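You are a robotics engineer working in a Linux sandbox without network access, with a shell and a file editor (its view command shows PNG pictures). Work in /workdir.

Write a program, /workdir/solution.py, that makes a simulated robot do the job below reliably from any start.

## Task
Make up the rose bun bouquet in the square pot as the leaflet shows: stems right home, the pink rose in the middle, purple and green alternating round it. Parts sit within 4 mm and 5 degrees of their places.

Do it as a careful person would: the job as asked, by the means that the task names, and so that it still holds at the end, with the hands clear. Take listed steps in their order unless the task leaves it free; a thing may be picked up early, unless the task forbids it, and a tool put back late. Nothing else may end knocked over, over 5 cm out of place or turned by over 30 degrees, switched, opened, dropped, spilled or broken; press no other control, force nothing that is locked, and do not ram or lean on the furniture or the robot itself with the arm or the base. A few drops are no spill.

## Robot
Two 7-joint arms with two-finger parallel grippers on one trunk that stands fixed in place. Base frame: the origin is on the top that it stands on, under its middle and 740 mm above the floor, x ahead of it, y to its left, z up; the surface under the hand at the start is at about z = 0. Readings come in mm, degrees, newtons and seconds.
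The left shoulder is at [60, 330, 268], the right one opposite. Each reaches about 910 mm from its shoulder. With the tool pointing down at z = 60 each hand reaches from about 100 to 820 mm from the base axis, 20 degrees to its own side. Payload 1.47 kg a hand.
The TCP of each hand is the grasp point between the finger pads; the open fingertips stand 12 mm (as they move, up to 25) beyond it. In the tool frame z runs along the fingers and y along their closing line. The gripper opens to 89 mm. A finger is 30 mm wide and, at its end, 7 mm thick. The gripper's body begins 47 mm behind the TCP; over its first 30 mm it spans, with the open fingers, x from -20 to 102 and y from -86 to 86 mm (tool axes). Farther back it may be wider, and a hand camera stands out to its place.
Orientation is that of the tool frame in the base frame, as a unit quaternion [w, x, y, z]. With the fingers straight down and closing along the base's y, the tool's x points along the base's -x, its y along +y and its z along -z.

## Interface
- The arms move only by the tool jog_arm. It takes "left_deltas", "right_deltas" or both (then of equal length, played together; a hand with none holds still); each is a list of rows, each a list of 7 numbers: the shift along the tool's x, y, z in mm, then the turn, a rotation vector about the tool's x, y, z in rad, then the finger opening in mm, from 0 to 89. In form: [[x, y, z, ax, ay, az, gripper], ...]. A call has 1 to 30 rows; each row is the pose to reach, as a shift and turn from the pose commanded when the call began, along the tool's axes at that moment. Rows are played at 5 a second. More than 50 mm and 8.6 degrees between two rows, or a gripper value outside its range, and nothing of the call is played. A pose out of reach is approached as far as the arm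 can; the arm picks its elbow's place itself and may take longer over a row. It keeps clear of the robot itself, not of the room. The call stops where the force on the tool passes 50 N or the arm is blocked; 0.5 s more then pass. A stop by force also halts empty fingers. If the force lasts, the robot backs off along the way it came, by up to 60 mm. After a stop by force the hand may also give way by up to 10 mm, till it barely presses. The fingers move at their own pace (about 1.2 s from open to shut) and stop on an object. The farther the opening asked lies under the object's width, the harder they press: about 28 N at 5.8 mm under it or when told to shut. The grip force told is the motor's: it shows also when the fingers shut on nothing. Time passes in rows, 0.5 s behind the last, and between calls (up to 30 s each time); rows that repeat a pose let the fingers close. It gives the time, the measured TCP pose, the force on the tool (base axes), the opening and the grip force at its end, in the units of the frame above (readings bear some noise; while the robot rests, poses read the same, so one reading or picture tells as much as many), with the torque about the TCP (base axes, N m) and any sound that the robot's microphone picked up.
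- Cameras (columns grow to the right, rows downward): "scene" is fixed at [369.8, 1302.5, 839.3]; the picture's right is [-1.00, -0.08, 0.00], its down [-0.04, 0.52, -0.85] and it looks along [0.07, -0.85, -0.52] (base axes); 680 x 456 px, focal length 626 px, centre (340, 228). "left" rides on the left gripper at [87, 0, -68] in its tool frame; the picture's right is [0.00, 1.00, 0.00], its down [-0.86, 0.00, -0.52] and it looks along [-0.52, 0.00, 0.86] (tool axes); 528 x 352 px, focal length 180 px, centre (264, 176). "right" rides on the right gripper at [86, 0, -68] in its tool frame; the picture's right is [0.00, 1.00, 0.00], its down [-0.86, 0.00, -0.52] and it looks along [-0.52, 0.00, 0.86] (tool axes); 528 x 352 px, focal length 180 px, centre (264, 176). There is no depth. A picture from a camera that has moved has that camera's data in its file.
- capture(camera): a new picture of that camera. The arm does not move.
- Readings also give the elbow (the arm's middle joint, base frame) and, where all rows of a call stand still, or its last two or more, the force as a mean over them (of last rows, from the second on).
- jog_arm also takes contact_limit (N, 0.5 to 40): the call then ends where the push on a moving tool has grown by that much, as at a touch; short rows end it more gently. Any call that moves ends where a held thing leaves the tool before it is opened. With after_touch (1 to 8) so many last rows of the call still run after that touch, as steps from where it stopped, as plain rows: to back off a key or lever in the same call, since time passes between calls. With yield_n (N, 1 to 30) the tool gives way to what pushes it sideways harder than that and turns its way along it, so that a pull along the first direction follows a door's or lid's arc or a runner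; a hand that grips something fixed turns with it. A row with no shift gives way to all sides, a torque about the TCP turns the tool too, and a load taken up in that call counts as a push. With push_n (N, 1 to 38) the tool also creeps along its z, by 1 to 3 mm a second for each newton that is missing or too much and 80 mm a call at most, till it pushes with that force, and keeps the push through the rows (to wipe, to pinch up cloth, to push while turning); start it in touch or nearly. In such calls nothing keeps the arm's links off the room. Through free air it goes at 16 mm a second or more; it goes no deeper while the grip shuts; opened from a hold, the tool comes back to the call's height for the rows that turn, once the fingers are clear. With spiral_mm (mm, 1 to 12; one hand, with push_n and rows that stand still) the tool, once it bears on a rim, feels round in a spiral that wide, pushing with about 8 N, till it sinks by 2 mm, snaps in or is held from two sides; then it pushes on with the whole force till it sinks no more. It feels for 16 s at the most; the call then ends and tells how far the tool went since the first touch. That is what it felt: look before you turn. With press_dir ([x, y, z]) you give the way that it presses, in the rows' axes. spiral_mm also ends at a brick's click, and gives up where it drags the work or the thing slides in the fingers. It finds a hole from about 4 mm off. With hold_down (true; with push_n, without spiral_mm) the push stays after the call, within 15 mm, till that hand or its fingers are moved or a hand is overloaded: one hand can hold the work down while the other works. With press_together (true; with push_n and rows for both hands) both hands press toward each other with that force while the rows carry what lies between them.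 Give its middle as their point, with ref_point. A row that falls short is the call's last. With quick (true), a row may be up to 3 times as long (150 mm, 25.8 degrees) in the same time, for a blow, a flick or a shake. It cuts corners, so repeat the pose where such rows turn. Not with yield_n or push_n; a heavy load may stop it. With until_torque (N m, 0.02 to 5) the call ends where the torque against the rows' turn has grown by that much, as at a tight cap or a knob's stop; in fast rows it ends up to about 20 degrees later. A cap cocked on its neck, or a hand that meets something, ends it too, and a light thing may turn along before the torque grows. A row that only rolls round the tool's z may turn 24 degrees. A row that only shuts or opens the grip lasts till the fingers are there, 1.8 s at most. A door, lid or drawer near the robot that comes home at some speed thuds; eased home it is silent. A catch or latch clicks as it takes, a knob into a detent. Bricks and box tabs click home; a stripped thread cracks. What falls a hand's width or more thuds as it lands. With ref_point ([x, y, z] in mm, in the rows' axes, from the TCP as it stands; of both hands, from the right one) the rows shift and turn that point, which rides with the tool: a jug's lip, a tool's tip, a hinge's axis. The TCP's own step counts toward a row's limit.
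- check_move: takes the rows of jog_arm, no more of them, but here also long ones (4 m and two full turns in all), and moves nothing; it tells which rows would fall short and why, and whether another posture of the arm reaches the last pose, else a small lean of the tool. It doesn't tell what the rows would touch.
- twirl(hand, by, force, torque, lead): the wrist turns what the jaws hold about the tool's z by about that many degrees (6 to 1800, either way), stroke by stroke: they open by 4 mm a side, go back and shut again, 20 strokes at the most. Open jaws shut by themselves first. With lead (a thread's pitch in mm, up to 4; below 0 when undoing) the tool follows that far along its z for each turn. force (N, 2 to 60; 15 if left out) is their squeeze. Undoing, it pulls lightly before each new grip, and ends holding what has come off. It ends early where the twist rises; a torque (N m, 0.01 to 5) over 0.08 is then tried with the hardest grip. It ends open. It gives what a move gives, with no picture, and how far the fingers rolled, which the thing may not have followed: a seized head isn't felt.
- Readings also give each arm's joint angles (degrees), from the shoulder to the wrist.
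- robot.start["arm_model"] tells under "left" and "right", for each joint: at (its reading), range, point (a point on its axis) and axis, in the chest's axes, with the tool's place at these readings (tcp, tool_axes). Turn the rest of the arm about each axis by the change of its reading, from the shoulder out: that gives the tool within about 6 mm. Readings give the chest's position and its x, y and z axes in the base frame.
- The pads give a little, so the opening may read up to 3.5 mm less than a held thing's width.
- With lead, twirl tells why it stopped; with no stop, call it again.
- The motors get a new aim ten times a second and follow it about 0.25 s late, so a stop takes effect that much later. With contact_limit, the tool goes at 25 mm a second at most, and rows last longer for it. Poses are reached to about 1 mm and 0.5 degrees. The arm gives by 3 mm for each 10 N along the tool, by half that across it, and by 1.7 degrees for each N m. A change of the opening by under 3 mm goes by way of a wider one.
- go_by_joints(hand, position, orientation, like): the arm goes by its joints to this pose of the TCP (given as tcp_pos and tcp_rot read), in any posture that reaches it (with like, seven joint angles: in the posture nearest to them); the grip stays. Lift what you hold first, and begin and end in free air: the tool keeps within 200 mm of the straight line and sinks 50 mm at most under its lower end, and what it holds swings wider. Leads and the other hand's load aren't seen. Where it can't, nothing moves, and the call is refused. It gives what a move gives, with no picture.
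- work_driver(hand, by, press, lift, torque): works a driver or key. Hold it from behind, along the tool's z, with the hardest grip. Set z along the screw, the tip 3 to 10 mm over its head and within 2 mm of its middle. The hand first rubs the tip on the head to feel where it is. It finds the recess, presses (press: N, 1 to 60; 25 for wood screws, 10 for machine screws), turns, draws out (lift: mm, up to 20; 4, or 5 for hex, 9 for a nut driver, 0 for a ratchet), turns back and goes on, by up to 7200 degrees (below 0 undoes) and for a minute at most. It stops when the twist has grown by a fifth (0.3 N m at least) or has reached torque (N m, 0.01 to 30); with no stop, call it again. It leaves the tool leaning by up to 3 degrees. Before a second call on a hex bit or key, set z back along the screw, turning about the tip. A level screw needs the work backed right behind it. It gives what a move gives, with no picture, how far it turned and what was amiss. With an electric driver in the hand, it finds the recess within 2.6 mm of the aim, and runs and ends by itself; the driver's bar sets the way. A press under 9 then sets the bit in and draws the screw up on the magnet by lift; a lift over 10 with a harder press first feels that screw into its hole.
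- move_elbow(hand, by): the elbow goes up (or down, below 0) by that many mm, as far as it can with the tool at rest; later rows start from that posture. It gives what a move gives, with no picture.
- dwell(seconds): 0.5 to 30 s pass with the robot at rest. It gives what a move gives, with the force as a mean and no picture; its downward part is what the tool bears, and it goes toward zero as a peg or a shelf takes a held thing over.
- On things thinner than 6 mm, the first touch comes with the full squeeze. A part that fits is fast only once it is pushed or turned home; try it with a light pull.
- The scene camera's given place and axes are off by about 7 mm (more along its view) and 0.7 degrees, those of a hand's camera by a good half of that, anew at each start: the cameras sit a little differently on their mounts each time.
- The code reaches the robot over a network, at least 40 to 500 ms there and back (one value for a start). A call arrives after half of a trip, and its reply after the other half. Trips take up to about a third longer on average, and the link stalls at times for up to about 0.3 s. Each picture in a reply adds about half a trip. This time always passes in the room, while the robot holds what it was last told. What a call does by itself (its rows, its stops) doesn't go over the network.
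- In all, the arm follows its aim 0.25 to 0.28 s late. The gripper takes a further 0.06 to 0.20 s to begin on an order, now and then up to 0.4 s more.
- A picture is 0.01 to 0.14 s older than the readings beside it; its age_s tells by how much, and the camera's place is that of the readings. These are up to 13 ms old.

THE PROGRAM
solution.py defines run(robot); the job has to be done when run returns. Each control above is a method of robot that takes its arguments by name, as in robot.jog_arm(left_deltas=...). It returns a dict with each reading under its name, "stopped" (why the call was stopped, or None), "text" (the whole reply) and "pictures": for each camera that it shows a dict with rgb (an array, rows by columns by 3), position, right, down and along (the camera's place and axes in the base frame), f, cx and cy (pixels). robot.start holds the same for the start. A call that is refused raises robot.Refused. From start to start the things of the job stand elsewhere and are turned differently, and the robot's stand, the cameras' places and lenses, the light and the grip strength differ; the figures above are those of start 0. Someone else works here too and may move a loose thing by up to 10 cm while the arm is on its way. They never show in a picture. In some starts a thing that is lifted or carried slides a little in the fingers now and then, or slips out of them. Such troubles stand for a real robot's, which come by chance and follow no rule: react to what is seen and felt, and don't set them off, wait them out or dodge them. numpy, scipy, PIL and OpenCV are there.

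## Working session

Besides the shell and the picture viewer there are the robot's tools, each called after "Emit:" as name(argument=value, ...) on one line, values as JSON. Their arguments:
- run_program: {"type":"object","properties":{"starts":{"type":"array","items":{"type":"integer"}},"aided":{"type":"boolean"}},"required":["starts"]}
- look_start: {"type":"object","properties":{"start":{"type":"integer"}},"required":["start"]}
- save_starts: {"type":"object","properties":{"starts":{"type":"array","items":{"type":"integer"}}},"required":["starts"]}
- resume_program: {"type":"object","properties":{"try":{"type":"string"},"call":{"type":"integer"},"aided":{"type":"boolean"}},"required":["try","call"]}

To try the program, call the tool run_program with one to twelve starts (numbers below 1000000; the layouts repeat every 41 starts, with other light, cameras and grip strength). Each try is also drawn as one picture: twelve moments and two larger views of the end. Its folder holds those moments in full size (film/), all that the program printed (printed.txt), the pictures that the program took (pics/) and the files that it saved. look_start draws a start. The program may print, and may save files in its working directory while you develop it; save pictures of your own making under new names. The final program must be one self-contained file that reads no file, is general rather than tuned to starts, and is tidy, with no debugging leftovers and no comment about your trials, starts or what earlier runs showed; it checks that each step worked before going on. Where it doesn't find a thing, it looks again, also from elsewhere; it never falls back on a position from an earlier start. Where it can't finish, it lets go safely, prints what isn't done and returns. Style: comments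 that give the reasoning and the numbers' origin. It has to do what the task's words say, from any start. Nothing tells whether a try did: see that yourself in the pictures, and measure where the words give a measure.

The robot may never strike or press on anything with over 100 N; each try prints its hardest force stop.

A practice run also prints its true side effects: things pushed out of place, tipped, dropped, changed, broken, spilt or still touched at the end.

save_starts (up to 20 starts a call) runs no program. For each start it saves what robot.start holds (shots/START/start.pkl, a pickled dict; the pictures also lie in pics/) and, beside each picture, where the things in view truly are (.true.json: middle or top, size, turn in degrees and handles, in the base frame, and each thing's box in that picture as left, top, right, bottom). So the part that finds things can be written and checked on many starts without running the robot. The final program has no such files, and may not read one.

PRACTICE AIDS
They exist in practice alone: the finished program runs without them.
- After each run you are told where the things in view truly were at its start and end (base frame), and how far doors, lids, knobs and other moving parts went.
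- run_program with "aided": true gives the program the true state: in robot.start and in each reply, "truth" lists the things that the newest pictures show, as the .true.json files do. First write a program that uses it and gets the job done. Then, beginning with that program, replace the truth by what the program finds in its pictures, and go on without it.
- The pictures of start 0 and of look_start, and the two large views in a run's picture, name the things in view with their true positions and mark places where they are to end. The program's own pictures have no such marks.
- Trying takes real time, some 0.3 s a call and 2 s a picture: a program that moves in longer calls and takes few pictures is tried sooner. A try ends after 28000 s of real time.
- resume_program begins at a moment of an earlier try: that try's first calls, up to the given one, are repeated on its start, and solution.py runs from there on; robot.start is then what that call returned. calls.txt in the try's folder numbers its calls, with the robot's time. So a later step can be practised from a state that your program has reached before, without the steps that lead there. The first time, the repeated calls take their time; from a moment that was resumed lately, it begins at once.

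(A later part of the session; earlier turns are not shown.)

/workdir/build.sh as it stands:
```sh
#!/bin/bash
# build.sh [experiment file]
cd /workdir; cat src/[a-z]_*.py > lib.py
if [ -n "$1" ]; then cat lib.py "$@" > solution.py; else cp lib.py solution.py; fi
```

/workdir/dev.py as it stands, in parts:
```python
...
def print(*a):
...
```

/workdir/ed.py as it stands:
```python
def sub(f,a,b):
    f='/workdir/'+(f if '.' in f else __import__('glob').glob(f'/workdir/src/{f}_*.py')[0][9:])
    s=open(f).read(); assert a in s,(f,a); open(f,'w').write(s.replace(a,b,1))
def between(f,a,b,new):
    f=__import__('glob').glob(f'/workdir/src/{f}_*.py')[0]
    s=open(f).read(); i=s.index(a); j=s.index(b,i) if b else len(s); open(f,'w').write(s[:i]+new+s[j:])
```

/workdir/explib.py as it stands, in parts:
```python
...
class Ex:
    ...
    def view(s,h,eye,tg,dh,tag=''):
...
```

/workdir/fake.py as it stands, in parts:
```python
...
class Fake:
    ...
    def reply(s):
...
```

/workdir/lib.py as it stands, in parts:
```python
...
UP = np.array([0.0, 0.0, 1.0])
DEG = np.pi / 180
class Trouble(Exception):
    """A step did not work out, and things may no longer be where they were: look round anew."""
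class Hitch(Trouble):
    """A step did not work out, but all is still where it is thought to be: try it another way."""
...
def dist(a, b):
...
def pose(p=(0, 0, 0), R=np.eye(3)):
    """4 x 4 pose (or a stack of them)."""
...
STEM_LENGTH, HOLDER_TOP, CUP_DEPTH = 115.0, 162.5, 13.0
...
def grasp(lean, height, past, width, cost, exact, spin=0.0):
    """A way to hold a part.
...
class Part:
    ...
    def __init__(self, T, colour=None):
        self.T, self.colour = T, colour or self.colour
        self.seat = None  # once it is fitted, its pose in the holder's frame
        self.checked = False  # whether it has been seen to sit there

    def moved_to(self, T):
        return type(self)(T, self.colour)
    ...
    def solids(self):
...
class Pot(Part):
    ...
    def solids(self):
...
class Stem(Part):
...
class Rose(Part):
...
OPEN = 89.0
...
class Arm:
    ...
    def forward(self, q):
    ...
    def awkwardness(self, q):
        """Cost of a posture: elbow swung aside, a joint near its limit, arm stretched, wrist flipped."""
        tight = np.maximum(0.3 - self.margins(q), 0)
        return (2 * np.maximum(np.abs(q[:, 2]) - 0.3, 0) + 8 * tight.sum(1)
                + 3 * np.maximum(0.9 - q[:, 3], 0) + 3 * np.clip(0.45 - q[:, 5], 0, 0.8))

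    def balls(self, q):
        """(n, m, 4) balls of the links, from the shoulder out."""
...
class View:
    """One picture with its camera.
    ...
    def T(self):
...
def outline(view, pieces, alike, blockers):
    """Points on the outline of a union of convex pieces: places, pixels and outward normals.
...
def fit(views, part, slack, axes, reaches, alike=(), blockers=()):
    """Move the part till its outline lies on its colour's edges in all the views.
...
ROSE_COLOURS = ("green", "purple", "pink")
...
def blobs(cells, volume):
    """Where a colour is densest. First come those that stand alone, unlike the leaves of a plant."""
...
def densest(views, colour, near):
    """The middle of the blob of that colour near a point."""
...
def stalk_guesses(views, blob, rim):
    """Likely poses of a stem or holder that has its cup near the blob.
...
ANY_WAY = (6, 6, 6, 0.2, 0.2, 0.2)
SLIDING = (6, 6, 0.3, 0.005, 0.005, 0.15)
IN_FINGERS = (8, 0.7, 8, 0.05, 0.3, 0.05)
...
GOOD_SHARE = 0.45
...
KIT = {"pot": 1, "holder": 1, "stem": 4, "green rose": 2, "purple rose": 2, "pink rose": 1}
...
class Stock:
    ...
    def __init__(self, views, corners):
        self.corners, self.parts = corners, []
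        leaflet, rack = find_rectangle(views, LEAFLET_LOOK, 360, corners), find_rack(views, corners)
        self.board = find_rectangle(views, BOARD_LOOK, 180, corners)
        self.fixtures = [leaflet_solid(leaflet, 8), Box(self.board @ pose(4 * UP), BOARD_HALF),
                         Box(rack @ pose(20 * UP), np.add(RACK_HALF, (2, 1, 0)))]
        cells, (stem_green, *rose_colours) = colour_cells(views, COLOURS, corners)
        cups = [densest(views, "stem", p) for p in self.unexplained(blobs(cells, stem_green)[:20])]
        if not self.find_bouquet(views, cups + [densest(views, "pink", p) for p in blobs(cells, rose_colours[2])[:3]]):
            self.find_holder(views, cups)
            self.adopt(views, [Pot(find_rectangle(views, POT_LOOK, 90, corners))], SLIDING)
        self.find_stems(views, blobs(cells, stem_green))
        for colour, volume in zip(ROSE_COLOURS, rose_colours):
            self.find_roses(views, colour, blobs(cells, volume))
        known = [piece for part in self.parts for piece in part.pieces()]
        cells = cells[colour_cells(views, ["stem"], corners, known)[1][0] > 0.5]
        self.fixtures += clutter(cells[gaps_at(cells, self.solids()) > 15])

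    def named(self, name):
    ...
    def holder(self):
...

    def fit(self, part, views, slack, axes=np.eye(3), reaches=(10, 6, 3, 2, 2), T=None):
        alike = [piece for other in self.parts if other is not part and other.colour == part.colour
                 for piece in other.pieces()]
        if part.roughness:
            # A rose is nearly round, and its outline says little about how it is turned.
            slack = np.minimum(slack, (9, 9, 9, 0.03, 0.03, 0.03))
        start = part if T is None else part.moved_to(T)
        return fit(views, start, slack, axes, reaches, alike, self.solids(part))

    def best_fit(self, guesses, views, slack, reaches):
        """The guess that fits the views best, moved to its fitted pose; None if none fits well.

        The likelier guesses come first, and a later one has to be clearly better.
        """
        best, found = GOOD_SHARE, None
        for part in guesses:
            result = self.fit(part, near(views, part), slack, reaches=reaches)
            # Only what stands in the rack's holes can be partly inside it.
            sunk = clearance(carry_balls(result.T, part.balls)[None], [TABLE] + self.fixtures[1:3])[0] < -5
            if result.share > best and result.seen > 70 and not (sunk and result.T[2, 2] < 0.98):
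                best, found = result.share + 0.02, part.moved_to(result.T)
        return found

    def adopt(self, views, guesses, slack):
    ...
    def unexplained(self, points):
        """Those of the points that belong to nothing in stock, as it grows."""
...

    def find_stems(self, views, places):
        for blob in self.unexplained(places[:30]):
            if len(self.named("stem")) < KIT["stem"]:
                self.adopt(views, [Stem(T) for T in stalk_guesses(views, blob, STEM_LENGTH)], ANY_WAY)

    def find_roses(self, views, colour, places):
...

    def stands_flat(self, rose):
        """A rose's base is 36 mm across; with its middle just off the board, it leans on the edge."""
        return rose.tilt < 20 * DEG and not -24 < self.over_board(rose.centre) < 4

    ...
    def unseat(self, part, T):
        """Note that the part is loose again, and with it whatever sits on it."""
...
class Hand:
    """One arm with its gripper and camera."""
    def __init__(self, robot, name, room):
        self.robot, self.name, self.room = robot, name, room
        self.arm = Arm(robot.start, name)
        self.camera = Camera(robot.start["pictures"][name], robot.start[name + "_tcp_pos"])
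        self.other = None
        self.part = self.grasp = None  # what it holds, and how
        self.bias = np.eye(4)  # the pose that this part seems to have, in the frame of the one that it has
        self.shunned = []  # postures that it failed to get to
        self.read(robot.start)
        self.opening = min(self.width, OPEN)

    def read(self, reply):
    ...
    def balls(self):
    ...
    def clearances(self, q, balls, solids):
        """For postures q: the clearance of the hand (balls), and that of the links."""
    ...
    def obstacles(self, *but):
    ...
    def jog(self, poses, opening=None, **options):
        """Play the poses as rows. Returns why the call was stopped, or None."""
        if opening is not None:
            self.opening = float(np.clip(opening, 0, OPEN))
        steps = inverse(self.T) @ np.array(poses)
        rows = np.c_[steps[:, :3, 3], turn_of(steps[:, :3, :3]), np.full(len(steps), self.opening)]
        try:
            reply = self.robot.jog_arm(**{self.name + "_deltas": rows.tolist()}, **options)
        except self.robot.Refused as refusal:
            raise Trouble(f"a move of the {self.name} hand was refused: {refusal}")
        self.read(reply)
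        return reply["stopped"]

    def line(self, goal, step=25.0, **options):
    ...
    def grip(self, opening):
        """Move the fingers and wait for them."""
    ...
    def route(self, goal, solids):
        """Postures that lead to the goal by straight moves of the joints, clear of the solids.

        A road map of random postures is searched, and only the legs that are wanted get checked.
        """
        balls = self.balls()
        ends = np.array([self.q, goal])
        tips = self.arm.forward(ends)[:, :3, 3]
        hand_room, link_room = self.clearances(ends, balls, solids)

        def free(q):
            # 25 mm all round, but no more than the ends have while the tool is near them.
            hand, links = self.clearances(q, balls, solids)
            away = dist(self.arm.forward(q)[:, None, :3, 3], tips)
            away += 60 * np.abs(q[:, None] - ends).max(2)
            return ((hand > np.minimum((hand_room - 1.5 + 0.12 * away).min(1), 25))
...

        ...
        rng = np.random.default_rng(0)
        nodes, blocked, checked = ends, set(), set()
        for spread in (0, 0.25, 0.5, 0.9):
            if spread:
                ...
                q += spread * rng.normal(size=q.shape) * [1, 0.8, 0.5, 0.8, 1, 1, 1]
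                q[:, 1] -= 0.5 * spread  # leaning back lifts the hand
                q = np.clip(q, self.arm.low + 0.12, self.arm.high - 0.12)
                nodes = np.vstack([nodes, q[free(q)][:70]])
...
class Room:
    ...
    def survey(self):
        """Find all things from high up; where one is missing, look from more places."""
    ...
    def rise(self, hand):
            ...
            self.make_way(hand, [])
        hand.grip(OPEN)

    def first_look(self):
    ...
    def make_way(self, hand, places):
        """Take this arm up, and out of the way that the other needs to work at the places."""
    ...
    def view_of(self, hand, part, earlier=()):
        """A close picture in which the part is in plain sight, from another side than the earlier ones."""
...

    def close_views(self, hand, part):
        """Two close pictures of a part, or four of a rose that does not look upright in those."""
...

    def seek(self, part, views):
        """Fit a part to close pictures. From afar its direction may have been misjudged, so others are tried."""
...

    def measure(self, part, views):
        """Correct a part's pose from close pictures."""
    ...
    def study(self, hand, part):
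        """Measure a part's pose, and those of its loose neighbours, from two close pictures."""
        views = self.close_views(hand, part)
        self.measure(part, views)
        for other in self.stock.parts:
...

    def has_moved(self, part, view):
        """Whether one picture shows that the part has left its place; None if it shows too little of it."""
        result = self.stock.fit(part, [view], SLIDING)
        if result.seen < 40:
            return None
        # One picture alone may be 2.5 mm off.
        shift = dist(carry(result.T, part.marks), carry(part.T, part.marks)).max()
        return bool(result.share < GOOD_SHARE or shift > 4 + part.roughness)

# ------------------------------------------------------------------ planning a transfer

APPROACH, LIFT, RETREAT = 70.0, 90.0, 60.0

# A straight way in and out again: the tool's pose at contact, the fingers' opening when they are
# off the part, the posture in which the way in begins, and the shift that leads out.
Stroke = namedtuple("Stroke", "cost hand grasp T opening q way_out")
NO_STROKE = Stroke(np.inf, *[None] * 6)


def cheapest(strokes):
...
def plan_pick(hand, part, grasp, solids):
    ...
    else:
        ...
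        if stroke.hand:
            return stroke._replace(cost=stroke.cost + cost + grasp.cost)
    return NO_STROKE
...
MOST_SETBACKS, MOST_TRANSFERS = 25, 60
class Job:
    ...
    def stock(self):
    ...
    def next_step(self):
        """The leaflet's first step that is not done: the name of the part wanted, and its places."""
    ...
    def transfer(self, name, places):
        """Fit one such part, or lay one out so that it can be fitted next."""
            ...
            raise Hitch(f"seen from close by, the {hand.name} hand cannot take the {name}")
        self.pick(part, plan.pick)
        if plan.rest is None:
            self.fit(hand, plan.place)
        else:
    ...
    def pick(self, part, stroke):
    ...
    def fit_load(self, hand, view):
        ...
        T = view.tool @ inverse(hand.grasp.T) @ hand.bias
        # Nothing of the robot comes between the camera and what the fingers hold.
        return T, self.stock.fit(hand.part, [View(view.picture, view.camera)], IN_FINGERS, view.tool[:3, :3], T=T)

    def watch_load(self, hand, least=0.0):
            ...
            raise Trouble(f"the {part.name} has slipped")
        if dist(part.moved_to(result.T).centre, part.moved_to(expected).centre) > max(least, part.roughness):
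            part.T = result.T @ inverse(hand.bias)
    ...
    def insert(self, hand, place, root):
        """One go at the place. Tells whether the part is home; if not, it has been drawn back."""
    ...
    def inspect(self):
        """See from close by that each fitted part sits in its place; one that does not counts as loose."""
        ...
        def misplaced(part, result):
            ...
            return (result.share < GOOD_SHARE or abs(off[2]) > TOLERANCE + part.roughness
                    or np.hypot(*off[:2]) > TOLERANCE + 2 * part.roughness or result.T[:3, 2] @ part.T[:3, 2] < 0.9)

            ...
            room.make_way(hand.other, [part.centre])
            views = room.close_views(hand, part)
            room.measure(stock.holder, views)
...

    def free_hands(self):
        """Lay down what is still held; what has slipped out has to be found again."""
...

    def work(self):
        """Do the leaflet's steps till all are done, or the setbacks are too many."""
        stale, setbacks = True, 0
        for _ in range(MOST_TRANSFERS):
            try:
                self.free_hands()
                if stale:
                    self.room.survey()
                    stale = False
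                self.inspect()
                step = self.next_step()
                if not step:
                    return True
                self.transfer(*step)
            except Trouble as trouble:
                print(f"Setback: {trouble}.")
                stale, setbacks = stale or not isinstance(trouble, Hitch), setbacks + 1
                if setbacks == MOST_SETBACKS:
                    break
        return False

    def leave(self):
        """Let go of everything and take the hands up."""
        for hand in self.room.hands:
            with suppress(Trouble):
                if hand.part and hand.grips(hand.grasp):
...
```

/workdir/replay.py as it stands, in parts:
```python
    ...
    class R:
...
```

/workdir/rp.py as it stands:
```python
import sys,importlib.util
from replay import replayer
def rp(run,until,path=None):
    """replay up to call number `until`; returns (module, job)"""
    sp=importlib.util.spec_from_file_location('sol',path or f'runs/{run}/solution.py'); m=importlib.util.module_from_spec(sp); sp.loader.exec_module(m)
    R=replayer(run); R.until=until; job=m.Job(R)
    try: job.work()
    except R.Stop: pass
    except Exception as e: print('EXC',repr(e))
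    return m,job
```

```bash
cd /workdir; grep -v '  pic' runs/015_start26/trace.txt | cut -c1-220 | awk -F'[][]' '$2>=225' | head -60; cat replay.py
```

```text
[229]     fit green rose 2 A 0.97/157 moved [ 0.5 -0.3  0.4] 1.0 err [0.5 1.2 0.3] tilt 1.0/0
[229]     fit green rose 2 A 0.97/157 moved [ 0.5 -0.3  0.4] 1.0 err [0.5 1.2 0.3] tilt 1.0/0
[229]     fit green rose 2 S 0.89/147 moved [ 1.1  0.  -0.1] 0.1 err [-0.6 -0.6 -0.5] tilt 1.4/0
[229]     fit pink rose 2 S 0.94/160 moved [ 0.9 -0.2 -0.1] 0.0 err [ 1.1 -0.2 -1.2] tilt 1.1/0
[229] plan_transfer -> green rose [ 347.5 -292.7   27. ] cost 4.7 left -0/47 open 64.8 direct 0.9s
[229] pick 
[232]     fit green rose 1 S 1.00/69 moved [ 0.4  0.6 -0. ] 0.0 err [ 0.8  1.8 -0.2] tilt 0.0/0
[233]    jog_arm left [347.7, -292.6, 46.1] F [0.4, 0.0, 0.2] w 64.3 0.0 
[234]     fit green rose 1 S 0.91/108 moved [ 0.1  0.2 -0. ] 0.0 err [ 0.6  1.5 -0.2] tilt 0.0/0
[236]     fit green rose 1 H 0.86/107 moved [ 1.7  0.8 -1. ] 1.2 err [ 1.7  1.3 -1.3] tilt 1.2/0
[238]     fit green rose 1 H 0.89/90 moved [-0.4 -0.4  0.5] 0.8 err [1.8 0.5 0. ] tilt 2.0/0
[238] fit 
[241]     fit green rose 1 H 0.89/107 moved [ 0.1 -0.2  0.4] 0.8 err [-0.2  2.4 -1.8] tilt 23.5/23
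[241]     fit holder 1 S 0.98/65 moved [-0.7  0.5 -0. ] 0.1 err [-0.5  0.7 -0.3] tilt 0.0/0
[241] insert 
[243]    jog_arm left [271.5, 168.1, 213.2] F [0.9, 0.2, 0.1] w 47.3 9.9 
[244]     fit green rose 1 H 0.93/108 moved [ 0.1 -0.5  0.9] 0.8 err [-0.7  1.3 -1.2] tilt 23.5/23
[244]     fit holder 1 S 0.94/158 moved [-0.4  0.2  0. ] 0.1 err [-0.3  0.4 -0.3] tilt 0.0/0
[246]    jog_arm left [271.7, 158.9, 190.0] F [0.3, -0.6, 1.6] w 46.7 9.2 ['stopped in row 10 (left hand): touch']
[248] inspect 
[252]     fit green rose 2 A 0.91/103 moved [-0.4  3.6 -1.8] 0.5 err [-0.8  0.7 -0.2] tilt 22.8/22
[252]     fit holder 2 S 0.92/179 moved [-0.2  0.2  0.1] 0.1 err [-0.1  0.4 -0.2] tilt 0.1/0
[252]     fit green rose 2 A 0.91/103 moved [-0.2  3.4 -1.7] 0.5 err [-0.8  0.7 -0.1] tilt 22.8/22
[252]     fit holder 2 A 0.92/187 moved [-0.   0.   0.3] 0.3 err [-0.1  0.3 -0. ] tilt 0.3/0
[252]     fit stem 2 A 0.00/0 moved [0. 0. 0.] 0.0 err [-0.1  1.3  0.3] tilt 22.5/22
[252]     fit stem 2 A 1.00/55 moved [-0.1  0.  -0.4] 0.2 err [-0.2 -0.6 -0.1] tilt 22.6/22
[252]     fit stem 2 A 0.98/115 moved [ 0.3 -1.1 -1.2] 1.6 err [-0.6 -0.3 -0.9] tilt 22.5/22
[252] plan_transfer -> green rose [ 440.4 -299.6   27. ] cost 4.8 right -0/47 open 64.8 direct 1.1s
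[254] PRINT Setback: the right hand cannot get a look at the green rose.
[254] inspect 
[254] plan_transfer -> green rose [ 440.4 -299.6   27. ] cost 4.8 right -0/47 open 64.8 direct 1.2s
[255] PRINT Setback: the right hand cannot get a look at the green rose.
[255] inspect 
[255] plan_transfer -> green rose [ 440.4 -299.6   27. ] cost 4.9 right -0/47 open 64.8 direct 1.1s
[256] PRINT Setback: the right hand cannot get a look at the green rose.
[256] inspect 
[256] plan_transfer -> green rose [ 440.4 -299.6   27. ] cost 4.9 right -0/47 open 64.8 direct 1.3s
[257] PRINT Setback: the right hand cannot get a look at the green rose.
[257] inspect 
[257] plan_transfer -> green rose [ 440.4 -299.6   27. ] cost 4.9 right -0/47 open 64.8 direct 1.2s
[258] PRINT Setback: the right hand cannot get a look at the green rose.
[258] inspect 
[258] plan_transfer -> green rose [ 440.4 -299.6   27. ] cost 4.9 right -0/47 open 64.8 direct 1.2s
[259] PRINT Setback: the right hand cannot get a look at the green rose.
[259] inspect 
[259] plan_transfer -> green rose [ 440.4 -299.6   27. ] cost 4.9 right -0/47 open 64.8 direct 1.2s
[260] PRINT Setback: the right hand cannot get a look at the green rose.
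[260] inspect 
[260] plan_transfer -> green rose [ 440.4 -299.6   27. ] cost 4.9 right -0/47 open 64.8 direct 1.1s
[261] PRINT Setback: the right hand cannot get a look at the green rose.
[261] inspect 
[261] plan_transfer -> green rose [ 440.4 -299.6   27. ] cost 4.9 right -0/47 open 64.8 direct 1.1s
[262] PRINT Setback: the right hand cannot get a look at the green rose.
[262] inspect 
[262] plan_transfer -> green rose [ 440.4 -299.6   27. ] cost 4.9 right -0/47 open 64.8 direct 1.3s
[263] PRINT Setback: the right hand cannot get a look at the green rose.
[263] inspect 
[263] plan_transfer -> green rose [ 440.4 -299.6   27. ] cost 4.9 right -0/47 open 64.8 direct 1.3s
[264] PRINT Setback: the right hand cannot get a look at the green rose.
[264] inspect 
# replay.py run  -> runs the run's own solution.py (or, with 'new', the present one) against the logged replies
import sys,pickle,glob,cv2,os
def replayer(run):
    start,LOG=pickle.load(open(f'runs/{run}/log.pkl','rb'))
    pics=[f for f in sorted(glob.glob(f'runs/{run}/pics/*.png'),key=lambda f:int(os.path.basename(f).split('_')[0])) if not os.path.basename(f).startswith('000')]
    class Stop(BaseException): pass
    class R:
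        class Refused(Exception): pass
        def __init__(s): s.start=start; s.i=0; s.p=0; s.until=1e9; s.Stop=Stop
        def __getattr__(s,k):
            def g(**kw):
                if s.i>=min(len(LOG),s.until): raise Stop()
                k0,r=LOG[s.i]; s.i+=1
                assert k0==k,(s.i,k0,k)
                if isinstance(r,str): raise s.Refused(r)
                if k=='capture':
                    r=dict(r); r['pictures']={c:dict(p,rgb=cv2.imread(pics[s.p])[...,::-1].copy()) for c,p in r['pictures'].items()}; s.p+=1
                return r
            return g
    return R()
```

```bash
cd /workdir; cat > /tmp/r.py <<'E'
import os,sys; os.chdir('/workdir'); sys.path.insert(0,'.')
from rp import *
import numpy as np
m,job=rp('015_start26',254)
room=job.room; L,R=room.hands
for h in room.hands:
    print(h.name,h.T[:3,3],np.degrees(h.q).round(), h.clearances(h.q[None],h.balls(),h.obstacles()))
    for s in h.obstacles():
        a=h.clearances(h.q[None],h.balls(),[s])
        if min(a)[0]<20: print('   ',type(s).__name__,s.low.round(),s.high.round(),a)
p=[p for p in room.stock.parts if p.name=='green rose' and p.seat is None][0]
g=m.Hand.go_to_best
def gb(self,q,cost):
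    hand, links = self.clearances(q, self.balls(), self.obstacles()); print('gb',self.name,len(q),(hand>25).sum(),(links>15).sum(),((hand>25)&(links>15)).sum())
    return g(self,q,cost)
m.Hand.go_to_best=gb
ro=m.Hand.route
def route(self,goal,solids):
    try: r=ro(self,goal,solids); print('route',len(r)); return r
    except m.Hitch as e: print(e); raise
m.Hand.route=route
try: room.view_of(R,p)
except BaseException as e: print(repr(e))
try: room.make_way(L,[p.centre,room.stock.holder.centre])
except BaseException as e: print(repr(e))
E
python3 /tmp/r.py
```

```text
left [401.2 452.2 417.3] [ -7. -20.  -9. 105.  -3.  94. -88.] (array([40.]), array([40.]))
right [-341.8 -560.3  407.3] [-129.   -0.  -21.   88.    0.   93.   95.] (array([40.]), array([40.]))
gb right 352 352 344 344
no free way for the right arm
no free way for the right arm
no free way for the right arm
no free way for the right arm
Hitch('the right hand cannot get a look at the green rose')
```

```bash
cd /workdir; cat > /tmp/r.py <<'E'
import os,sys; os.chdir('/workdir'); sys.path.insert(0,'.')
from rp import *
import numpy as np
np.set_printoptions(suppress=True,precision=1,linewidth=200)
m,job=rp('015_start26',254)
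room=job.room; L,R=room.hands
print(room.corners,[(w.normals,w.offsets) for w in room.walls])
p=[p for p in room.stock.parts if p.name=='green rose' and p.seat is None][0]
ro=m.Hand.route; G=[]
def route(self,goal,solids):
    G.append(goal); raise m.Hitch('x')
m.Hand.route=route
try: room.view_of(R,p)
except BaseException as e: print(repr(e))
print(np.degrees(R.q)); print(np.degrees(G))
for q in np.linspace(R.q,G[0],14):
    o=[]
    for s in R.obstacles():
        a=R.clearances(q[None],R.balls(),[s])
        if min(a)[0]<25: o.append((type(s).__name__,s.low.round(),s.high.round(),np.ravel(a)))
    print(R.arm.forward(q)[0,:3,3],o[:2])
E
python3 /tmp/r.py
```

```text
[[ -92. -696.    0.]
 [ 804. -696.    0.]
 [ 804.  800.    0.]
 [ -92.  800.    0.]] [(array([[-0.,  1., -0.]]), array([-686.])), (array([[-1., -0., -0.]]), array([-794.])), (array([[-0., -1., -0.]]), array([-790.]))]
Hitch('the right hand cannot get a look at the green rose')
[-129.4   -0.3  -20.9   87.6    0.2   93.2   94.7]
[[ 29.9   8.2 -16.2 129.6 -13.3  46.6 104.8]
 [-26.2  14.3  18.5 115.2  18.7  83.6  99.5]
 [ 20.8  -1.6 -13.2 136.1  14.5  50.2  31.9]
 [  1.1  21.4  16.7 103.5  -3.7  87.3  50.6]]
[-342.2 -560.2  407.3] []
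[-290.5 -644.6  383.6] [('Convex', array([-100000., -100000., -100000.]), array([100000., 100000., 100000.]), array([-18.1, -16.2]))]
[-220.  -716.1  359.5] [('Convex', array([-100000., -100000., -100000.]), array([100000., 100000., 100000.]), array([-96.1, -91.8]))]
[-134.3 -770.5  335.4] [('Convex', array([-100000., -100000., -100000.]), array([100000., 100000., 100000.]), array([-159.4, -148. ]))]
[ -37.7 -804.4  311.1] [('Convex', array([-100000., -100000., -100000.]), array([100000., 100000., 100000.]), array([-199.1, -181.1]))]
[  64.7 -815.8  286.8] [('Convex', array([-100000., -100000., -100000.]), array([100000., 100000., 100000.]), array([-212.4, -188.7]))]
[ 167.4 -803.7  262.7] [('Convex', array([-100000., -100000., -100000.]), array([100000., 100000., 100000.]), array([-198.5, -170.3]))]
[ 264.6 -768.7  238.7] [('Convex', array([-100000., -100000., -100000.]), array([100000., 100000., 100000.]), array([-157.9, -126.9]))]
[ 351.3 -712.7  215. ] [('Convex', array([-100000., -100000., -100000.]), array([100000., 100000., 100000.]), array([-94.3, -61.1]))]
[ 422.6 -638.9  191.6] [('Convex', array([-100000., -100000., -100000.]), array([100000., 100000., 100000.]), array([-33. ,  12.1]))]
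[ 474.7 -551.4  168.6] []
[ 505.2 -455.3  146.2] [('Balls', array([ 544., -636.,  -16.]), array([ 756., -444.,  176.]), array([-2.5, 40. ]))]
[ 512.6 -356.2  124.3] []
[ 497.2 -259.6  103.1] []
```

```bash
cd /workdir; python3 - <<'E'
from ed import *
# --- best-of search for stems and roses
sub('c','''        self.checked = False  # whether it has been seen to sit there
''','''        self.checked = False  # whether it has been seen to sit there
        self.share = 1.0  # how much of its outline was seen when it was found
''')
sub('g','''                best, found = result.share + 0.02, part.moved_to(result.T)
''','''                best, found = result.share + 0.02, part.moved_to(result.T)
                found.share = result.share
''')
between('g','    def find_stems(','    def stands_flat','''    def collect(self, views, name, places, guesses, sure):
        """Find the parts of that name at the places, where guesses(place) tells how one might lie.

        Some other thing of their colour may fit passably, so the search goes on till enough of them
        have a sure share, and the best are kept.
        """
        for place in self.unexplained(places):
            if sum(part.share > sure for part in self.named(name)) < KIT[name]:
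                self.adopt(views, guesses(place), ANY_WAY)
        for part in sorted(self.named(name), key=lambda part: -part.share)[KIT[name]:]:
            self.parts.remove(part)

''')
sub('g','''        self.find_stems(views, blobs(cells, stem_green))
        for colour, volume in zip(ROSE_COLOURS, rose_colours):
            self.find_roses(views, colour, blobs(cells, volume))
''','''        self.collect(views, "stem", blobs(cells, stem_green)[:30],
                     lambda p: [Stem(T) for T in stalk_guesses(views, p, STEM_LENGTH)], 0.57)
        for colour, volume in zip(ROSE_COLOURS, rose_colours):
            self.collect(views, colour + " rose", blobs(cells, volume)[:6],
                         lambda p: [Rose(pose(densest(views, colour, p) - Rose.middle * UP), colour)], 0.8)
''')
# --- held parts are never hidden
sub('g','''reaches=(10, 6, 3, 2, 2), T=None):
''','''reaches=(10, 6, 3, 2, 2), T=None, held=False):
        """Fit a part to the views, starting from where it is thought to be, or else from T."""
''')
sub('g','alike, self.solids(part))','alike, [] if held else self.solids(part))')
sub('m','''        # Nothing of the robot comes between the camera and what the fingers hold.
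        return T, self.stock.fit(hand.part, [View(view.picture, view.camera)], IN_FINGERS, view.tool[:3, :3], T=T)''',
'''        # Nothing comes between the camera and what the fingers hold.
        bare = View(view.picture, view.camera)
        return T, self.stock.fit(hand.part, [bare], IN_FINGERS, view.tool[:3, :3], T=T, held=True)''')
sub('m','> max(least, part.roughness):','> max(least, 1.6 * part.roughness):')
# --- has_moved for the bouquet as a whole
between('j','    def has_moved(',None,'''    def has_moved(self, part, view):
        """Whether one picture shows that the part has left its place; None if it shows too little of it.

        The bouquet moves as one, so any of its smooth parts that is seen in place vouches for it.
        """
        witnesses = [part] if part.seat is None else [
            other for other in self.stock.parts if other.seat is not None and not other.roughness]
        moved = None
        for witness in witnesses:
            result = self.stock.fit(witness, [view], SLIDING)
            if result.seen >= 40:
                # One picture alone may be 2.5 mm off.
                shift = dist(witness.moved_to(result.T).centre, witness.centre)
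                moved = bool(result.share < GOOD_SHARE or shift > 4 + witness.roughness)
                if not moved:
                    break
        return moved

''')
# --- ways back, and not parking behind
sub('h','''        self.shunned = []  # postures that it failed to get to
''','''        self.shunned = []  # postures that it failed to get to
        self.mishaps = []  # places where it failed to take a part
        self.trail = []  # postures that it has swung through
''')
sub('h','''        A road map of random postures is searched, and only the legs that are wanted get checked.
''','''        A road map of random postures is searched, and only the legs that are wanted get checked.
        The way that the arm came by is on the map too, so it always finds out of a corner again.
''')
sub('h','''        for spread in (0, 0.25, 0.5, 0.9):''','''        for spread, lean in ((0, 0), (0.25, 0.12), (0.5, 0.25), (0.25, 0.8), (0.9, 0.45)):''')
sub('h','''                q[:, 1] -= 0.5 * spread  # leaning back lifts the hand
''','''                q[:, 1] -= lean  # leaning back lifts the hand and draws it in
                q = np.vstack(self.trail[-12:] * (spread == 0.5) + [q])
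''')
sub('h','''        self.read(reply)
        if reply["stopped"]:
            raise Trouble(f"the {self.name} arm was stopped''','''        self.trail.append(self.q)
        self.read(reply)
        if reply["stopped"]:
            raise Trouble(f"the {self.name} arm was stopped''')
sub('d','''"""Cost of a posture: elbow swung aside, a joint near its limit, arm stretched, wrist flipped."""''',
 '''"""Cost of a posture: turned back, elbow aside, a joint near its limit, arm stretched, wrist flipped."""''')
sub('d','''        return (2 * np.maximum(np.abs(q[:, 2]) - 0.3, 0) + 8 * tight.sum(1)
''','''        return (5 * np.maximum(np.abs(q[:, 0]) - 1.6, 0) + 2 * np.maximum(np.abs(q[:, 2]) - 0.3, 0)
                + 8 * tight.sum(1)
''')
sub('k','''            return stroke._replace(cost=stroke.cost + cost + grasp.cost)''','''            cost += 2 * sum(dist(place, part.centre) < 30 for place in hand.mishaps)
            return stroke._replace(cost=stroke.cost + cost + grasp.cost)''')
sub('m','''        hand.grip(OPEN)
        if isinstance(base, Pot):''','''        hand.mishaps.append(part.centre)  # till it has the part
        hand.grip(OPEN)
        if isinstance(base, Pot):''')
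sub('m','''        self.pick(part, plan.pick)
''','''        self.pick(part, plan.pick)
        hand.mishaps.pop()
''')
between('m','    def work(','    def leave','''    def work(self):
        """Do the leaflet's steps till all are done, or the setbacks are too many."""
        stale, setbacks, in_a_row = True, 0, 0
        for _ in range(MOST_TRANSFERS):
            try:
                self.free_hands()
                if stale:
                    self.room.survey()
                    stale = False
                self.inspect()
                step = self.next_step()
                if not step:
                    return True
                self.transfer(*step)
                in_a_row = 0
            except (Trouble, ValueError, IndexError) as trouble:
                # The last two come from pictures that show nothing to compute with.
                print(f"Setback: {trouble}.")
                setbacks, in_a_row = setbacks + 1, in_a_row + 1
                stale |= not isinstance(trouble, Hitch) or in_a_row % 3 == 0
                if setbacks == MOST_SETBACKS:
                    break
        return False

''')
E
grep -v '  pic' runs/015_start0/trace.txt | cut -c1-200 | awk -F'[][]' '$2>=700' | head -120
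```

```text
[700]    jog_arm left [408.7, 209.9, 189.8] F [0.7, 0.8, 0.0] w 46.8 17.9 ['stopped in row 9 (left hand): touch']
[702] inspect 
[706]     fit purple rose 2 A 0.96/95 moved [ 1.6 -0.5 -0.7] 0.4 err [-0.4 -0.5  0.9] tilt 22.2/22
[706]     fit holder 2 S 0.90/250 moved [ 0.4 -0.4 -0.1] 0.2 err [ 1.1  0.4 -0.4] tilt 0.1/0
[706]     fit purple rose 2 A 0.95/94 moved [ 1.2 -0.1 -0.6] 0.3 err [-0.4 -0.4  1. ] tilt 22.2/22
[706]     fit holder 2 A 0.92/244 moved [-0.   0.  -0.2] 0.3 err [ 1.1  0.4 -0.5] tilt 0.3/0
[706]     fit green rose 2 A 0.94/49 moved [ 3.   0.1 -2. ] 0.1 err [ 1.5  2.1 -0.4] tilt 22.4/22
[706]     fit green rose 2 A 0.81/90 moved [-1.2  1.6 -1.8] 0.2 err [-0.4 -0.7 -0.2] tilt 22.4/22
[706]     fit purple rose 2 A 0.81/37 moved [-1.3 -0.2 -2.4] 0.0 err [ 1.5 -0.3 -0.8] tilt 22.5/22
[706] plan_transfer -> pink rose [241.1 -55.4  27. ] cost 4.6 left -0/47 open 64.8 direct 1.2s
[713]     fit pink rose 2 A 0.99/141 moved [-0.2  0.4  0.2] 0.7 err [ 0.9 -1.1  0. ] tilt 0.7/0
[713]     fit pink rose 2 A 0.99/141 moved [-0.2  0.4  0.2] 0.7 err [ 0.9 -1.1  0. ] tilt 0.7/0
[713] plan_transfer -> pink rose [240.9 -55.1  27. ] cost 4.6 left -0/47 open 64.8 direct 0.9s
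[713] pick 
[716]     fit pink rose 1 S 0.97/68 moved [-0.5  0.5 -0. ] 0.0 err [ 0.4 -0.6 -0.2] tilt 0.0/0
[717]    jog_arm left [240.9, -54.5, 45.1] F [-0.1, 0.2, -0.1] w 64.8 0.0 
[718]     fit pink rose 1 S 0.89/109 moved [-0.2  0.4  0. ] 0.1 err [ 0.8 -0.7 -0.2] tilt 0.0/0
[720]     fit pink rose 1 H 0.87/109 moved [0.  0.2 0.3] 1.0 err [ 0.9 -0.8  0. ] tilt 0.9/0
[721]    jog_arm left [241.4, -55.3, 135.3] F [-0.3, 0.4, -0.4] w 42.2 0.1 ['stopped in row 8 (left hand): the held thing left the tool; the commanded pose is now the measured one']
[721] PRINT Setback: the left hand fell short (stopped in row 8 (left hand): the held thing left the tool; the commanded pose is now the measured one).
[722] PRINT Setback: the left hand has lost its load.
[764] survey -> 14 views, walls 2, missing [] hol*[346. 178. 141.] pot*[346. 178.  50.] ste*[319. 229. 154.] ste*[296. 151. 154.] ste*[374. 127. 154.] ste*[397. 205. 154.] gre*[315. 236. 173.] pur*[28
[764] inspect 
[771]     fit holder 2 S 0.93/280 moved [ 0.2 -0.7  0. ] 0.0 err [ 0.6  0.2 -0.3] tilt 0.0/0
[771]     fit holder 2 S 0.93/278 moved [-0. -0.  0.] 0.0 err [ 0.6  0.2 -0.3] tilt 0.0/0
[771]     fit green rose 2 A 0.74/95 moved [-0.8  1.7 -1.2] 0.6 err [-0.5 -0.7  0.4] tilt 22.5/22
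[771]     fit purple rose 2 A 0.79/73 moved [-2.  -0.6 -2.5] 0.2 err [ 0.2 -0.7 -0.9] tilt 22.3/22
[771]     fit green rose 2 A 0.85/85 moved [ 2.  -0.4 -0.5] 0.2 err [-0.2  1.4  1.1] tilt 22.5/22
[771]     fit purple rose 2 A 0.88/116 moved [ 1.2 -0.1  0.1] 0.4 err [-0.8 -0.6  1.7] tilt 22.6/22
[777]     fit green rose 2 A 0.95/103 moved [-0.1  2.4  0. ] 0.4 err [ 0.2 -0.   1.6] tilt 22.6/22
[777]     fit holder 2 S 0.94/220 moved [-0.1  0.4 -0. ] 0.1 err [ 0.4  0.6 -0.3] tilt 0.0/0
[777]     fit green rose 2 A 0.93/103 moved [0.  2.  0.1] 0.4 err [ 0.1 -0.1  1.7] tilt 22.6/22
[777]     fit holder 2 A 0.95/220 moved [ 0.  -0.  -0.1] 0.2 err [ 0.5  0.5 -0.4] tilt 0.2/0
[777]     fit purple rose 2 A 0.92/85 moved [-1.2  0.  -1.5] 0.2 err [0.9 0.2 0.1] tilt 22.7/22
[777]     fit green rose 2 A 0.89/64 moved [ 2.  -0.9 -2.2] 0.2 err [-0.2  1.3 -0.6] tilt 22.6/22
[777]     fit purple rose 2 A 0.87/76 moved [ 1.7 -0.  -1.8] 0.2 err [-0.5 -0.1 -0.1] tilt 22.4/22
[781]     fit purple rose 2 A 0.98/97 moved [-1.   0.3 -0.5] 0.1 err [1.1 0.5 1.1] tilt 22.5/22
[781]     fit holder 2 S 0.85/203 moved [-0.3  0.2  0.1] 0.1 err [ 0.1  0.7 -0.2] tilt 0.1/0
[781]     fit purple rose 2 A 0.98/97 moved [-0.8  0.3 -0.5] 0.1 err [1.1 0.5 1.1] tilt 22.5/22
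[781]     fit holder 2 A 0.86/203 moved [ 0.3 -0.2 -0.2] 0.9 err [ 0.2  0.5 -0.5] tilt 0.9/0
[781]     fit green rose 2 A 0.75/104 moved [-0.8  1.8 -1.7] 0.2 err [-1.1 -0.2 -0.1] tilt 22.5/22
[781]     fit green rose 2 A 0.85/59 moved [-1.3 -1.3 -2.2] 0.2 err [-3.8  1.2 -0.6] tilt 22.3/22
[781]     fit purple rose 2 A 0.91/23 moved [ 0.2 -0.3 -0.8] 0.1 err [-2.4 -0.1  0.8] tilt 22.5/22
[786]     fit green rose 2 A 0.67/118 moved [ 0.4 -2.1 -0.2] 0.3 err [-2.   0.4  1.4] tilt 22.2/22
[791]     fit holder 4 S 0.86/655 moved [ 0.  -0.5  0.4] 0.1 err [0.1 0.3 0.1] tilt 0.1/0
[791]     fit green rose 4 A 0.66/219 moved [ 1.3 -1.4 -0.7] 0.6 err [-1.3  0.5  1. ] tilt 21.9/22
[791]     fit green rose 4 A 0.74/203 moved [-0.4 -0.2  0.9] 0.3 err [-2.   0.9  1.9] tilt 0.2/22
[791]     fit green rose 4 A 0.63/263 moved [ 0.4 -0.2 -0.7] 2.5 err [ 0.5  0.9 -0.9] tilt 74.2/22
[791]     fit green rose 4 A 0.58/244 moved [ 0.5  0.3 -0.7] 0.8 err [ 0.6  1.8 -1. ] tilt 75.7/22
[791]     fit green rose 4 A 0.62/246 moved [0.6 0.4 0. ] 0.4 err [ 0.6  2.4 -0.2] tilt 75.4/22
[791]     fit green rose 4 A 0.58/242 moved [0.9 0.7 0.5] 0.4 err [0.5 3.1 0.2] tilt 74.8/22
[791]     fit green rose 4 A 0.70/254 moved [ 0.8 -0.4  0.7] 0.9 err [0.  2.3 0.5] tilt 75.1/22
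[791]     fit green rose 4 A 0.66/248 moved [0.1 0.4 0.2] 1.0 err [-1.   3.2  0. ] tilt 74.3/22
[791]     fit green rose 4 A 0.71/227 moved [-0.6  2.8 -0.8] 1.2 err [-2.2  5.7 -1.1] tilt 76.2/22
[791]     fit green rose 4 A 0.68/222 moved [-1.8  2.3 -0.9] 0.8 err [-3.9  5.1 -1.2] tilt 75.7/22
[791]     fit green rose 4 A 0.65/218 moved [-2.3  1.9 -0.4] 1.0 err [-4.8  4.5 -0.6] tilt 75.9/22
[791]     fit green rose 4 A 0.68/213 moved [-2.3  1.8 -0.7] 2.1 err [-5.2  4.1 -0.9] tilt 76.8/22
[791]     fit green rose 4 A 0.70/227 moved [-1.7  0.8 -0.6] 1.1 err [-4.8  2.8 -0.9] tilt 75.1/22
[791]     fit green rose 4 A 0.74/234 moved [-2.   0.1 -0.1] 0.4 err [-5.3  1.7 -0.4] tilt 75.2/22
[791]     fit green rose 4 A 0.69/240 moved [-2.4 -0.1 -0.3] 3.1 err [-5.7  1.1 -0.5] tilt 75.0/22
[791]     fit green rose 4 A 0.53/251 moved [-1.7 -0.2 -0.3] 3.4 err [-5.   0.6 -0.5] tilt 72.1/22
[791]     fit green rose 4 A 0.58/253 moved [-3.1 -0.8 -0.8] 1.6 err [-6.2 -0.5 -1. ] tilt 73.5/22
[791]     fit green rose 4 A 0.60/263 moved [-2.4 -1.6 -0.9] 1.5 err [-5.2 -1.7 -1.1] tilt 74.3/22
[791]     fit green rose 4 A 0.64/264 moved [-1.8 -2.5 -0.6] 1.1 err [-4.2 -2.9 -0.9] tilt 75.3/22
[791]     fit green rose 4 A 0.75/259 moved [-0.8 -2.8 -0.3] 0.8 err [-2.8 -3.3 -0.6] tilt 75.7/22
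[791]     fit green rose 4 A 0.70/261 moved [-0.3 -2.2 -0.2] 0.4 err [-1.9 -2.9 -0.4] tilt 74.6/22
[791]     fit green rose 4 A 0.76/237 moved [ 0.4 -2.4 -0.4] 0.7 err [-0.7 -2.9 -0.7] tilt 74.6/22
[791]     fit green rose 4 A 0.78/242 moved [ 0.5 -1.9 -0.7] 0.6 err [-0.2 -2.2 -0.9] tilt 74.7/22
[791]     fit green rose 4 A 0.74/242 moved [ 0.6 -0.8 -1. ] 1.4 err [ 0.3 -0.9 -1.2] tilt 73.8/22
[791]     fit green rose 4 A 0.69/257 moved [ 0.4 -0.3 -1.1] 2.2 err [ 0.3  0.  -1.3] tilt 72.9/22
[791]     fit green rose 4 A 0.68/262 moved [ 0.6 -0.4 -0.6] 0.4 err [ 0.7  0.2 -0.8] tilt 74.7/22
[791]     fit green rose 4 A 0.67/241 moved [ 0.2 -0.3  0.6] 1.3 err [ 0.3  0.7 -0.9] tilt 114.7/22
[791]     fit green rose 4 A 0.70/240 moved [ 0.8 -0.7 -0.6] 1.2 err [ 0.8  0.9 -2.1] tilt 115.3/22
[791]     fit green rose 4 A 0.75/256 moved [ 1.6 -0.1 -1.2] 1.9 err [ 1.4  1.9 -2.7] tilt 116.4/22
[791]     fit green rose 4 A 0.72/258 moved [ 1.7  1.2 -1.8] 2.1 err [ 1.2  3.5 -3.3] tilt 117.0/22
[791]     fit green rose 4 A 0.76/259 moved [ 1.3  2.4 -2.1] 1.3 err [ 0.5  4.9 -3.6] tilt 115.8/22
[791]     fit green rose 4 A 0.81/259 moved [ 0.4  2.7 -1.8] 0.6 err [-0.8  5.4 -3.2] tilt 114.7/22
[791]     fit green rose 4 A 0.76/261 moved [-0.5  2.5 -1.3] 1.2 err [-2.1  5.2 -2.7] tilt 115.0/22
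[791]     fit green rose 4 A 0.73/256 moved [-1.9  2.4 -0.8] 1.6 err [-3.9  5.2 -2.2] tilt 113.4/22
[791]     fit green rose 4 A 0.76/252 moved [-2.7  2.3 -1.2] 1.5 err [-5.1  4.8 -2.6] tilt 113.6/22
[791]     fit green rose 4 A 0.74/245 moved [-3.2  1.8 -1.3] 2.7 err [-5.9  4.1 -2.7] tilt 112.4/22
[791]     fit green rose 4 A 0.70/246 moved [-3.1  0.9 -0.9] 2.9 err [-6.1  2.9 -2.3] tilt 112.1/22
[791]     fit green rose 4 A 0.74/246 moved [-2.9  0.3 -0.9] 0.2 err [-6.1  1.8 -2.4] tilt 115.1/22
[791]     fit green rose 4 A 0.74/250 moved [-3.   0.3 -1.2] 1.4 err [-6.2  1.5 -2.7] tilt 116.1/22
[791]     fit green rose 4 A 0.67/247 moved [-2.8 -0.7 -1.2] 0.6 err [-6.  -0.  -2.7] tilt 114.4/22
[791]     fit green rose 4 A 0.76/238 moved [-3.  -1.5 -1.5] 0.9 err [-6.  -1.2 -3. ] tilt 115.8/22
[791]     fit green rose 4 A 0.68/239 moved [-2.6 -1.6 -1.6] 1.5 err [-5.4 -1.6 -3.1] tilt 115.3/22
[791]     fit green rose 4 A 0.63/243 moved [-1.8 -1.7 -1.1] 1.6 err [-4.2 -2.  -2.6] tilt 115.0/22
[791]     fit green rose 4 A 0.65/234 moved [-1.1 -2.9 -1.5] 1.5 err [-3.2 -3.3 -3. ] tilt 116.3/22
[791]     fit green rose 4 A 0.65/254 moved [-0.2 -2.6 -1.4] 1.6 err [-1.7 -3.2 -2.9] tilt 113.7/22
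[791]     fit green rose 4 A 0.67/254 moved [ 0.3 -1.9 -1.4] 1.7 err [-0.9 -2.4 -2.8] tilt 113.6/22
[791]     fit green rose 4 A 0.68/250 moved [ 0.4 -1.8 -0.6] 0.8 err [-0.3 -2.1 -2.1] tilt 114.4/22
[791]     fit green rose 4 A 0.71/254 moved [ 0.2 -1.6 -0.5] 1.1 err [-0.2 -1.7 -1.9] tilt 113.9/22
[791]     fit green rose 4 A 0.67/264 moved [-0.1 -1.3  0.4] 0.9 err [-0.2 -1.  -1.1] tilt 114.1/22
[791]     fit green rose 4 A 0.71/249 moved [ 0.4 -0.6  0.1] 0.2 err [ 0.4  0.1 -1.4] tilt 114.8/22
[791]     fit green rose 4 A 0.75/226 moved [-0.2 -0.7 -6. ] 1.5 err [-1.8  0.4 -8.5] tilt 178.5/22
[791] PRINT Setback: the green rose does not sit right.
[791] inspect 
[795]     fit holder 2 S 0.95/413 moved [0.3 0.  0.5] 0.2 err [0.5 0.4 0.2] tilt 0.2/0
[795]     fit stem 2 A 0.99/117 moved [ 0.5 -0.7 -1. ] 1.6 err [ 0.4  0.2 -0.7] tilt 22.4/22
[795]     fit holder 2 A 0.95/415 moved [0.1 0.1 0.6] 0.3 err [0.6 0.5 0.3] tilt 0.3/0
[795]     fit green rose 2 A 0.00/0 moved [0. 0. 0.] 0.0 err [ 0.3 -2.2  1.6] tilt 22.5/22
[795]     fit purple rose 2 A 0.76/181 moved [-1.3 -0.  -1.1] 1.0 err [0.8 0.2 0.5] tilt 21.7/22
[795]     fit purple rose 2 A 0.89/140 moved [1.5 0.1 0.9] 0.7 err [-0.6 -0.4  2.6] tilt 22.8/22
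[800]     fit purple rose 2 A 0.90/117 moved [ 0.3  0.1 -0.1] 0.2 err [-1.8 -0.4  1.6] tilt 22.3/22
[800]     fit holder 2 S 0.94/296 moved [-0.4  0.3  0.4] 0.2 err [0.1 0.6 0.1] tilt 0.1/0
[800]     fit purple rose 2 A 0.89/117 moved [ 0.7 -0.3 -0.1] 0.2 err [-1.8 -0.4  1.6] tilt 22.3/22
[800]     fit holder 2 A 0.94/297 moved [-0.   0.1  0.8] 0.4 err [0.1 0.7 0.5] tilt 0.4/0
[800]     fit stem 2 A 1.00/77 moved [ 0.3 -0.5 -0.5] 0.7 err [ 0.1  0.7 -0.3] tilt 22.2/22
[800]     fit green rose 2 A 0.81/72 moved [0.  1.9 1.1] 0.3 err [-0.2 -0.1  2.7] tilt 22.4/22
[800]     fit purple rose 2 A 0.67/48 moved [0.9 2.5 1.3] 0.3 err [2.6 2.9 2.9] tilt 22.4/22
[800] plan_transfer -> NONE 1.0s
[800] PRINT Setback: there is no way to get a green rose into its place.
[862] survey -> 22 views, walls 2, missing [] hol*[347. 178. 141.] pot*[347. 178.  50.] ste*[320. 229. 154.] ste*[296. 151. 154.] ste*[374. 127. 154.] ste*[397. 205. 154.] gre*[316. 236. 173.] pur*[28
[862] inspect 
[867]     fit holder 2 S 0.91/380 moved [-0.6 -0.4  0.2] 0.1 err [-0.   0.4 -0.1] tilt 0.1/0
[867]     fit holder 2 S 0.91/381 moved [-0.   0.   0.2] 0.1 err [-0.   0.5 -0.1] tilt 0.1/0
[867]     fit green rose 2 A 0.72/94 moved [-0.5  2.  -1.8] 0.2 err [-0.8 -0.1 -0.2] tilt 22.5/22
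[867]     fit purple rose 2 A 0.95/76 moved [-0.7  0.2 -1. ] 0.1 err [0.8 0.4 0.6] tilt 22.5/22
[867]     fit green rose 2 A 0.57/149 moved [ 1.8 -0.5  1.4] 1.7 err [-0.9  1.5  3. ] tilt 23.5/22
```

```bash
cd /workdir; python3 - <<'E'
from ed import *
between('j','    def close_views(','    def seek(','''    def two_views(self, hand, part, earlier=()):
        """The earlier close pictures of a part, and two more."""
        views = list(earlier)
        for _ in range(2):
            views.append(self.view_of(hand, part, views))
        return views

''')
sub('j','''        """Measure a part's pose, and those of its loose neighbours, from two close pictures."""
        views = self.close_views(hand, part)
''','''        """Measure a part's pose, and those of its loose neighbours, from close pictures."""
        views = self.two_views(hand, part)
        # A rose that stands upright in the open shows nine tenths of its outline.
        if isinstance(part, Rose) and (part.tilt > 35 * DEG or self.stock.fit(part, views, ANY_WAY).share < 0.87):
            with suppress(Hitch):
                views = self.two_views(hand, part, views)
''')
between('m','            views = room.close_views(hand, part)','    def free_hands','''            # What looks amiss from two sides is looked at from two more before it is believed.
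            views = []
            for _ in range(2):
                views = room.two_views(hand, part, views)
                room.measure(stock.holder, views)
                result = stock.fit(part, views, ANY_WAY)
                if not misplaced(part, result):
                    break
            else:
                result = room.seek(part, views)
                if result.share < GOOD_SHARE:
                    raise Trouble(f"the {part.name} is not in its place")
                stock.unseat(part, result.T)
                raise Hitch(f"the {part.name} does not sit right")
            part.checked = True
            # Whatever else looks disturbed in these pictures gets a look of its own.
            for other in fitted:
                if other is not part:
                    result = stock.fit(other, views, ANY_WAY)
                    if result.seen > 100:
                        other.checked = not misplaced(other, result)

''')
sub('m','''result.T[:3, 2] @ part.T[:3, 2] < 0.9)''','''result.T[:3, 2] @ part.T[:3, 2] < 0.99)''')
E
./build.sh dev.py; python3 -c "import solution"; python3 -m pyflakes lib.py 2>&1 | head
```

```text
python3.13: No module named pyflakes
```

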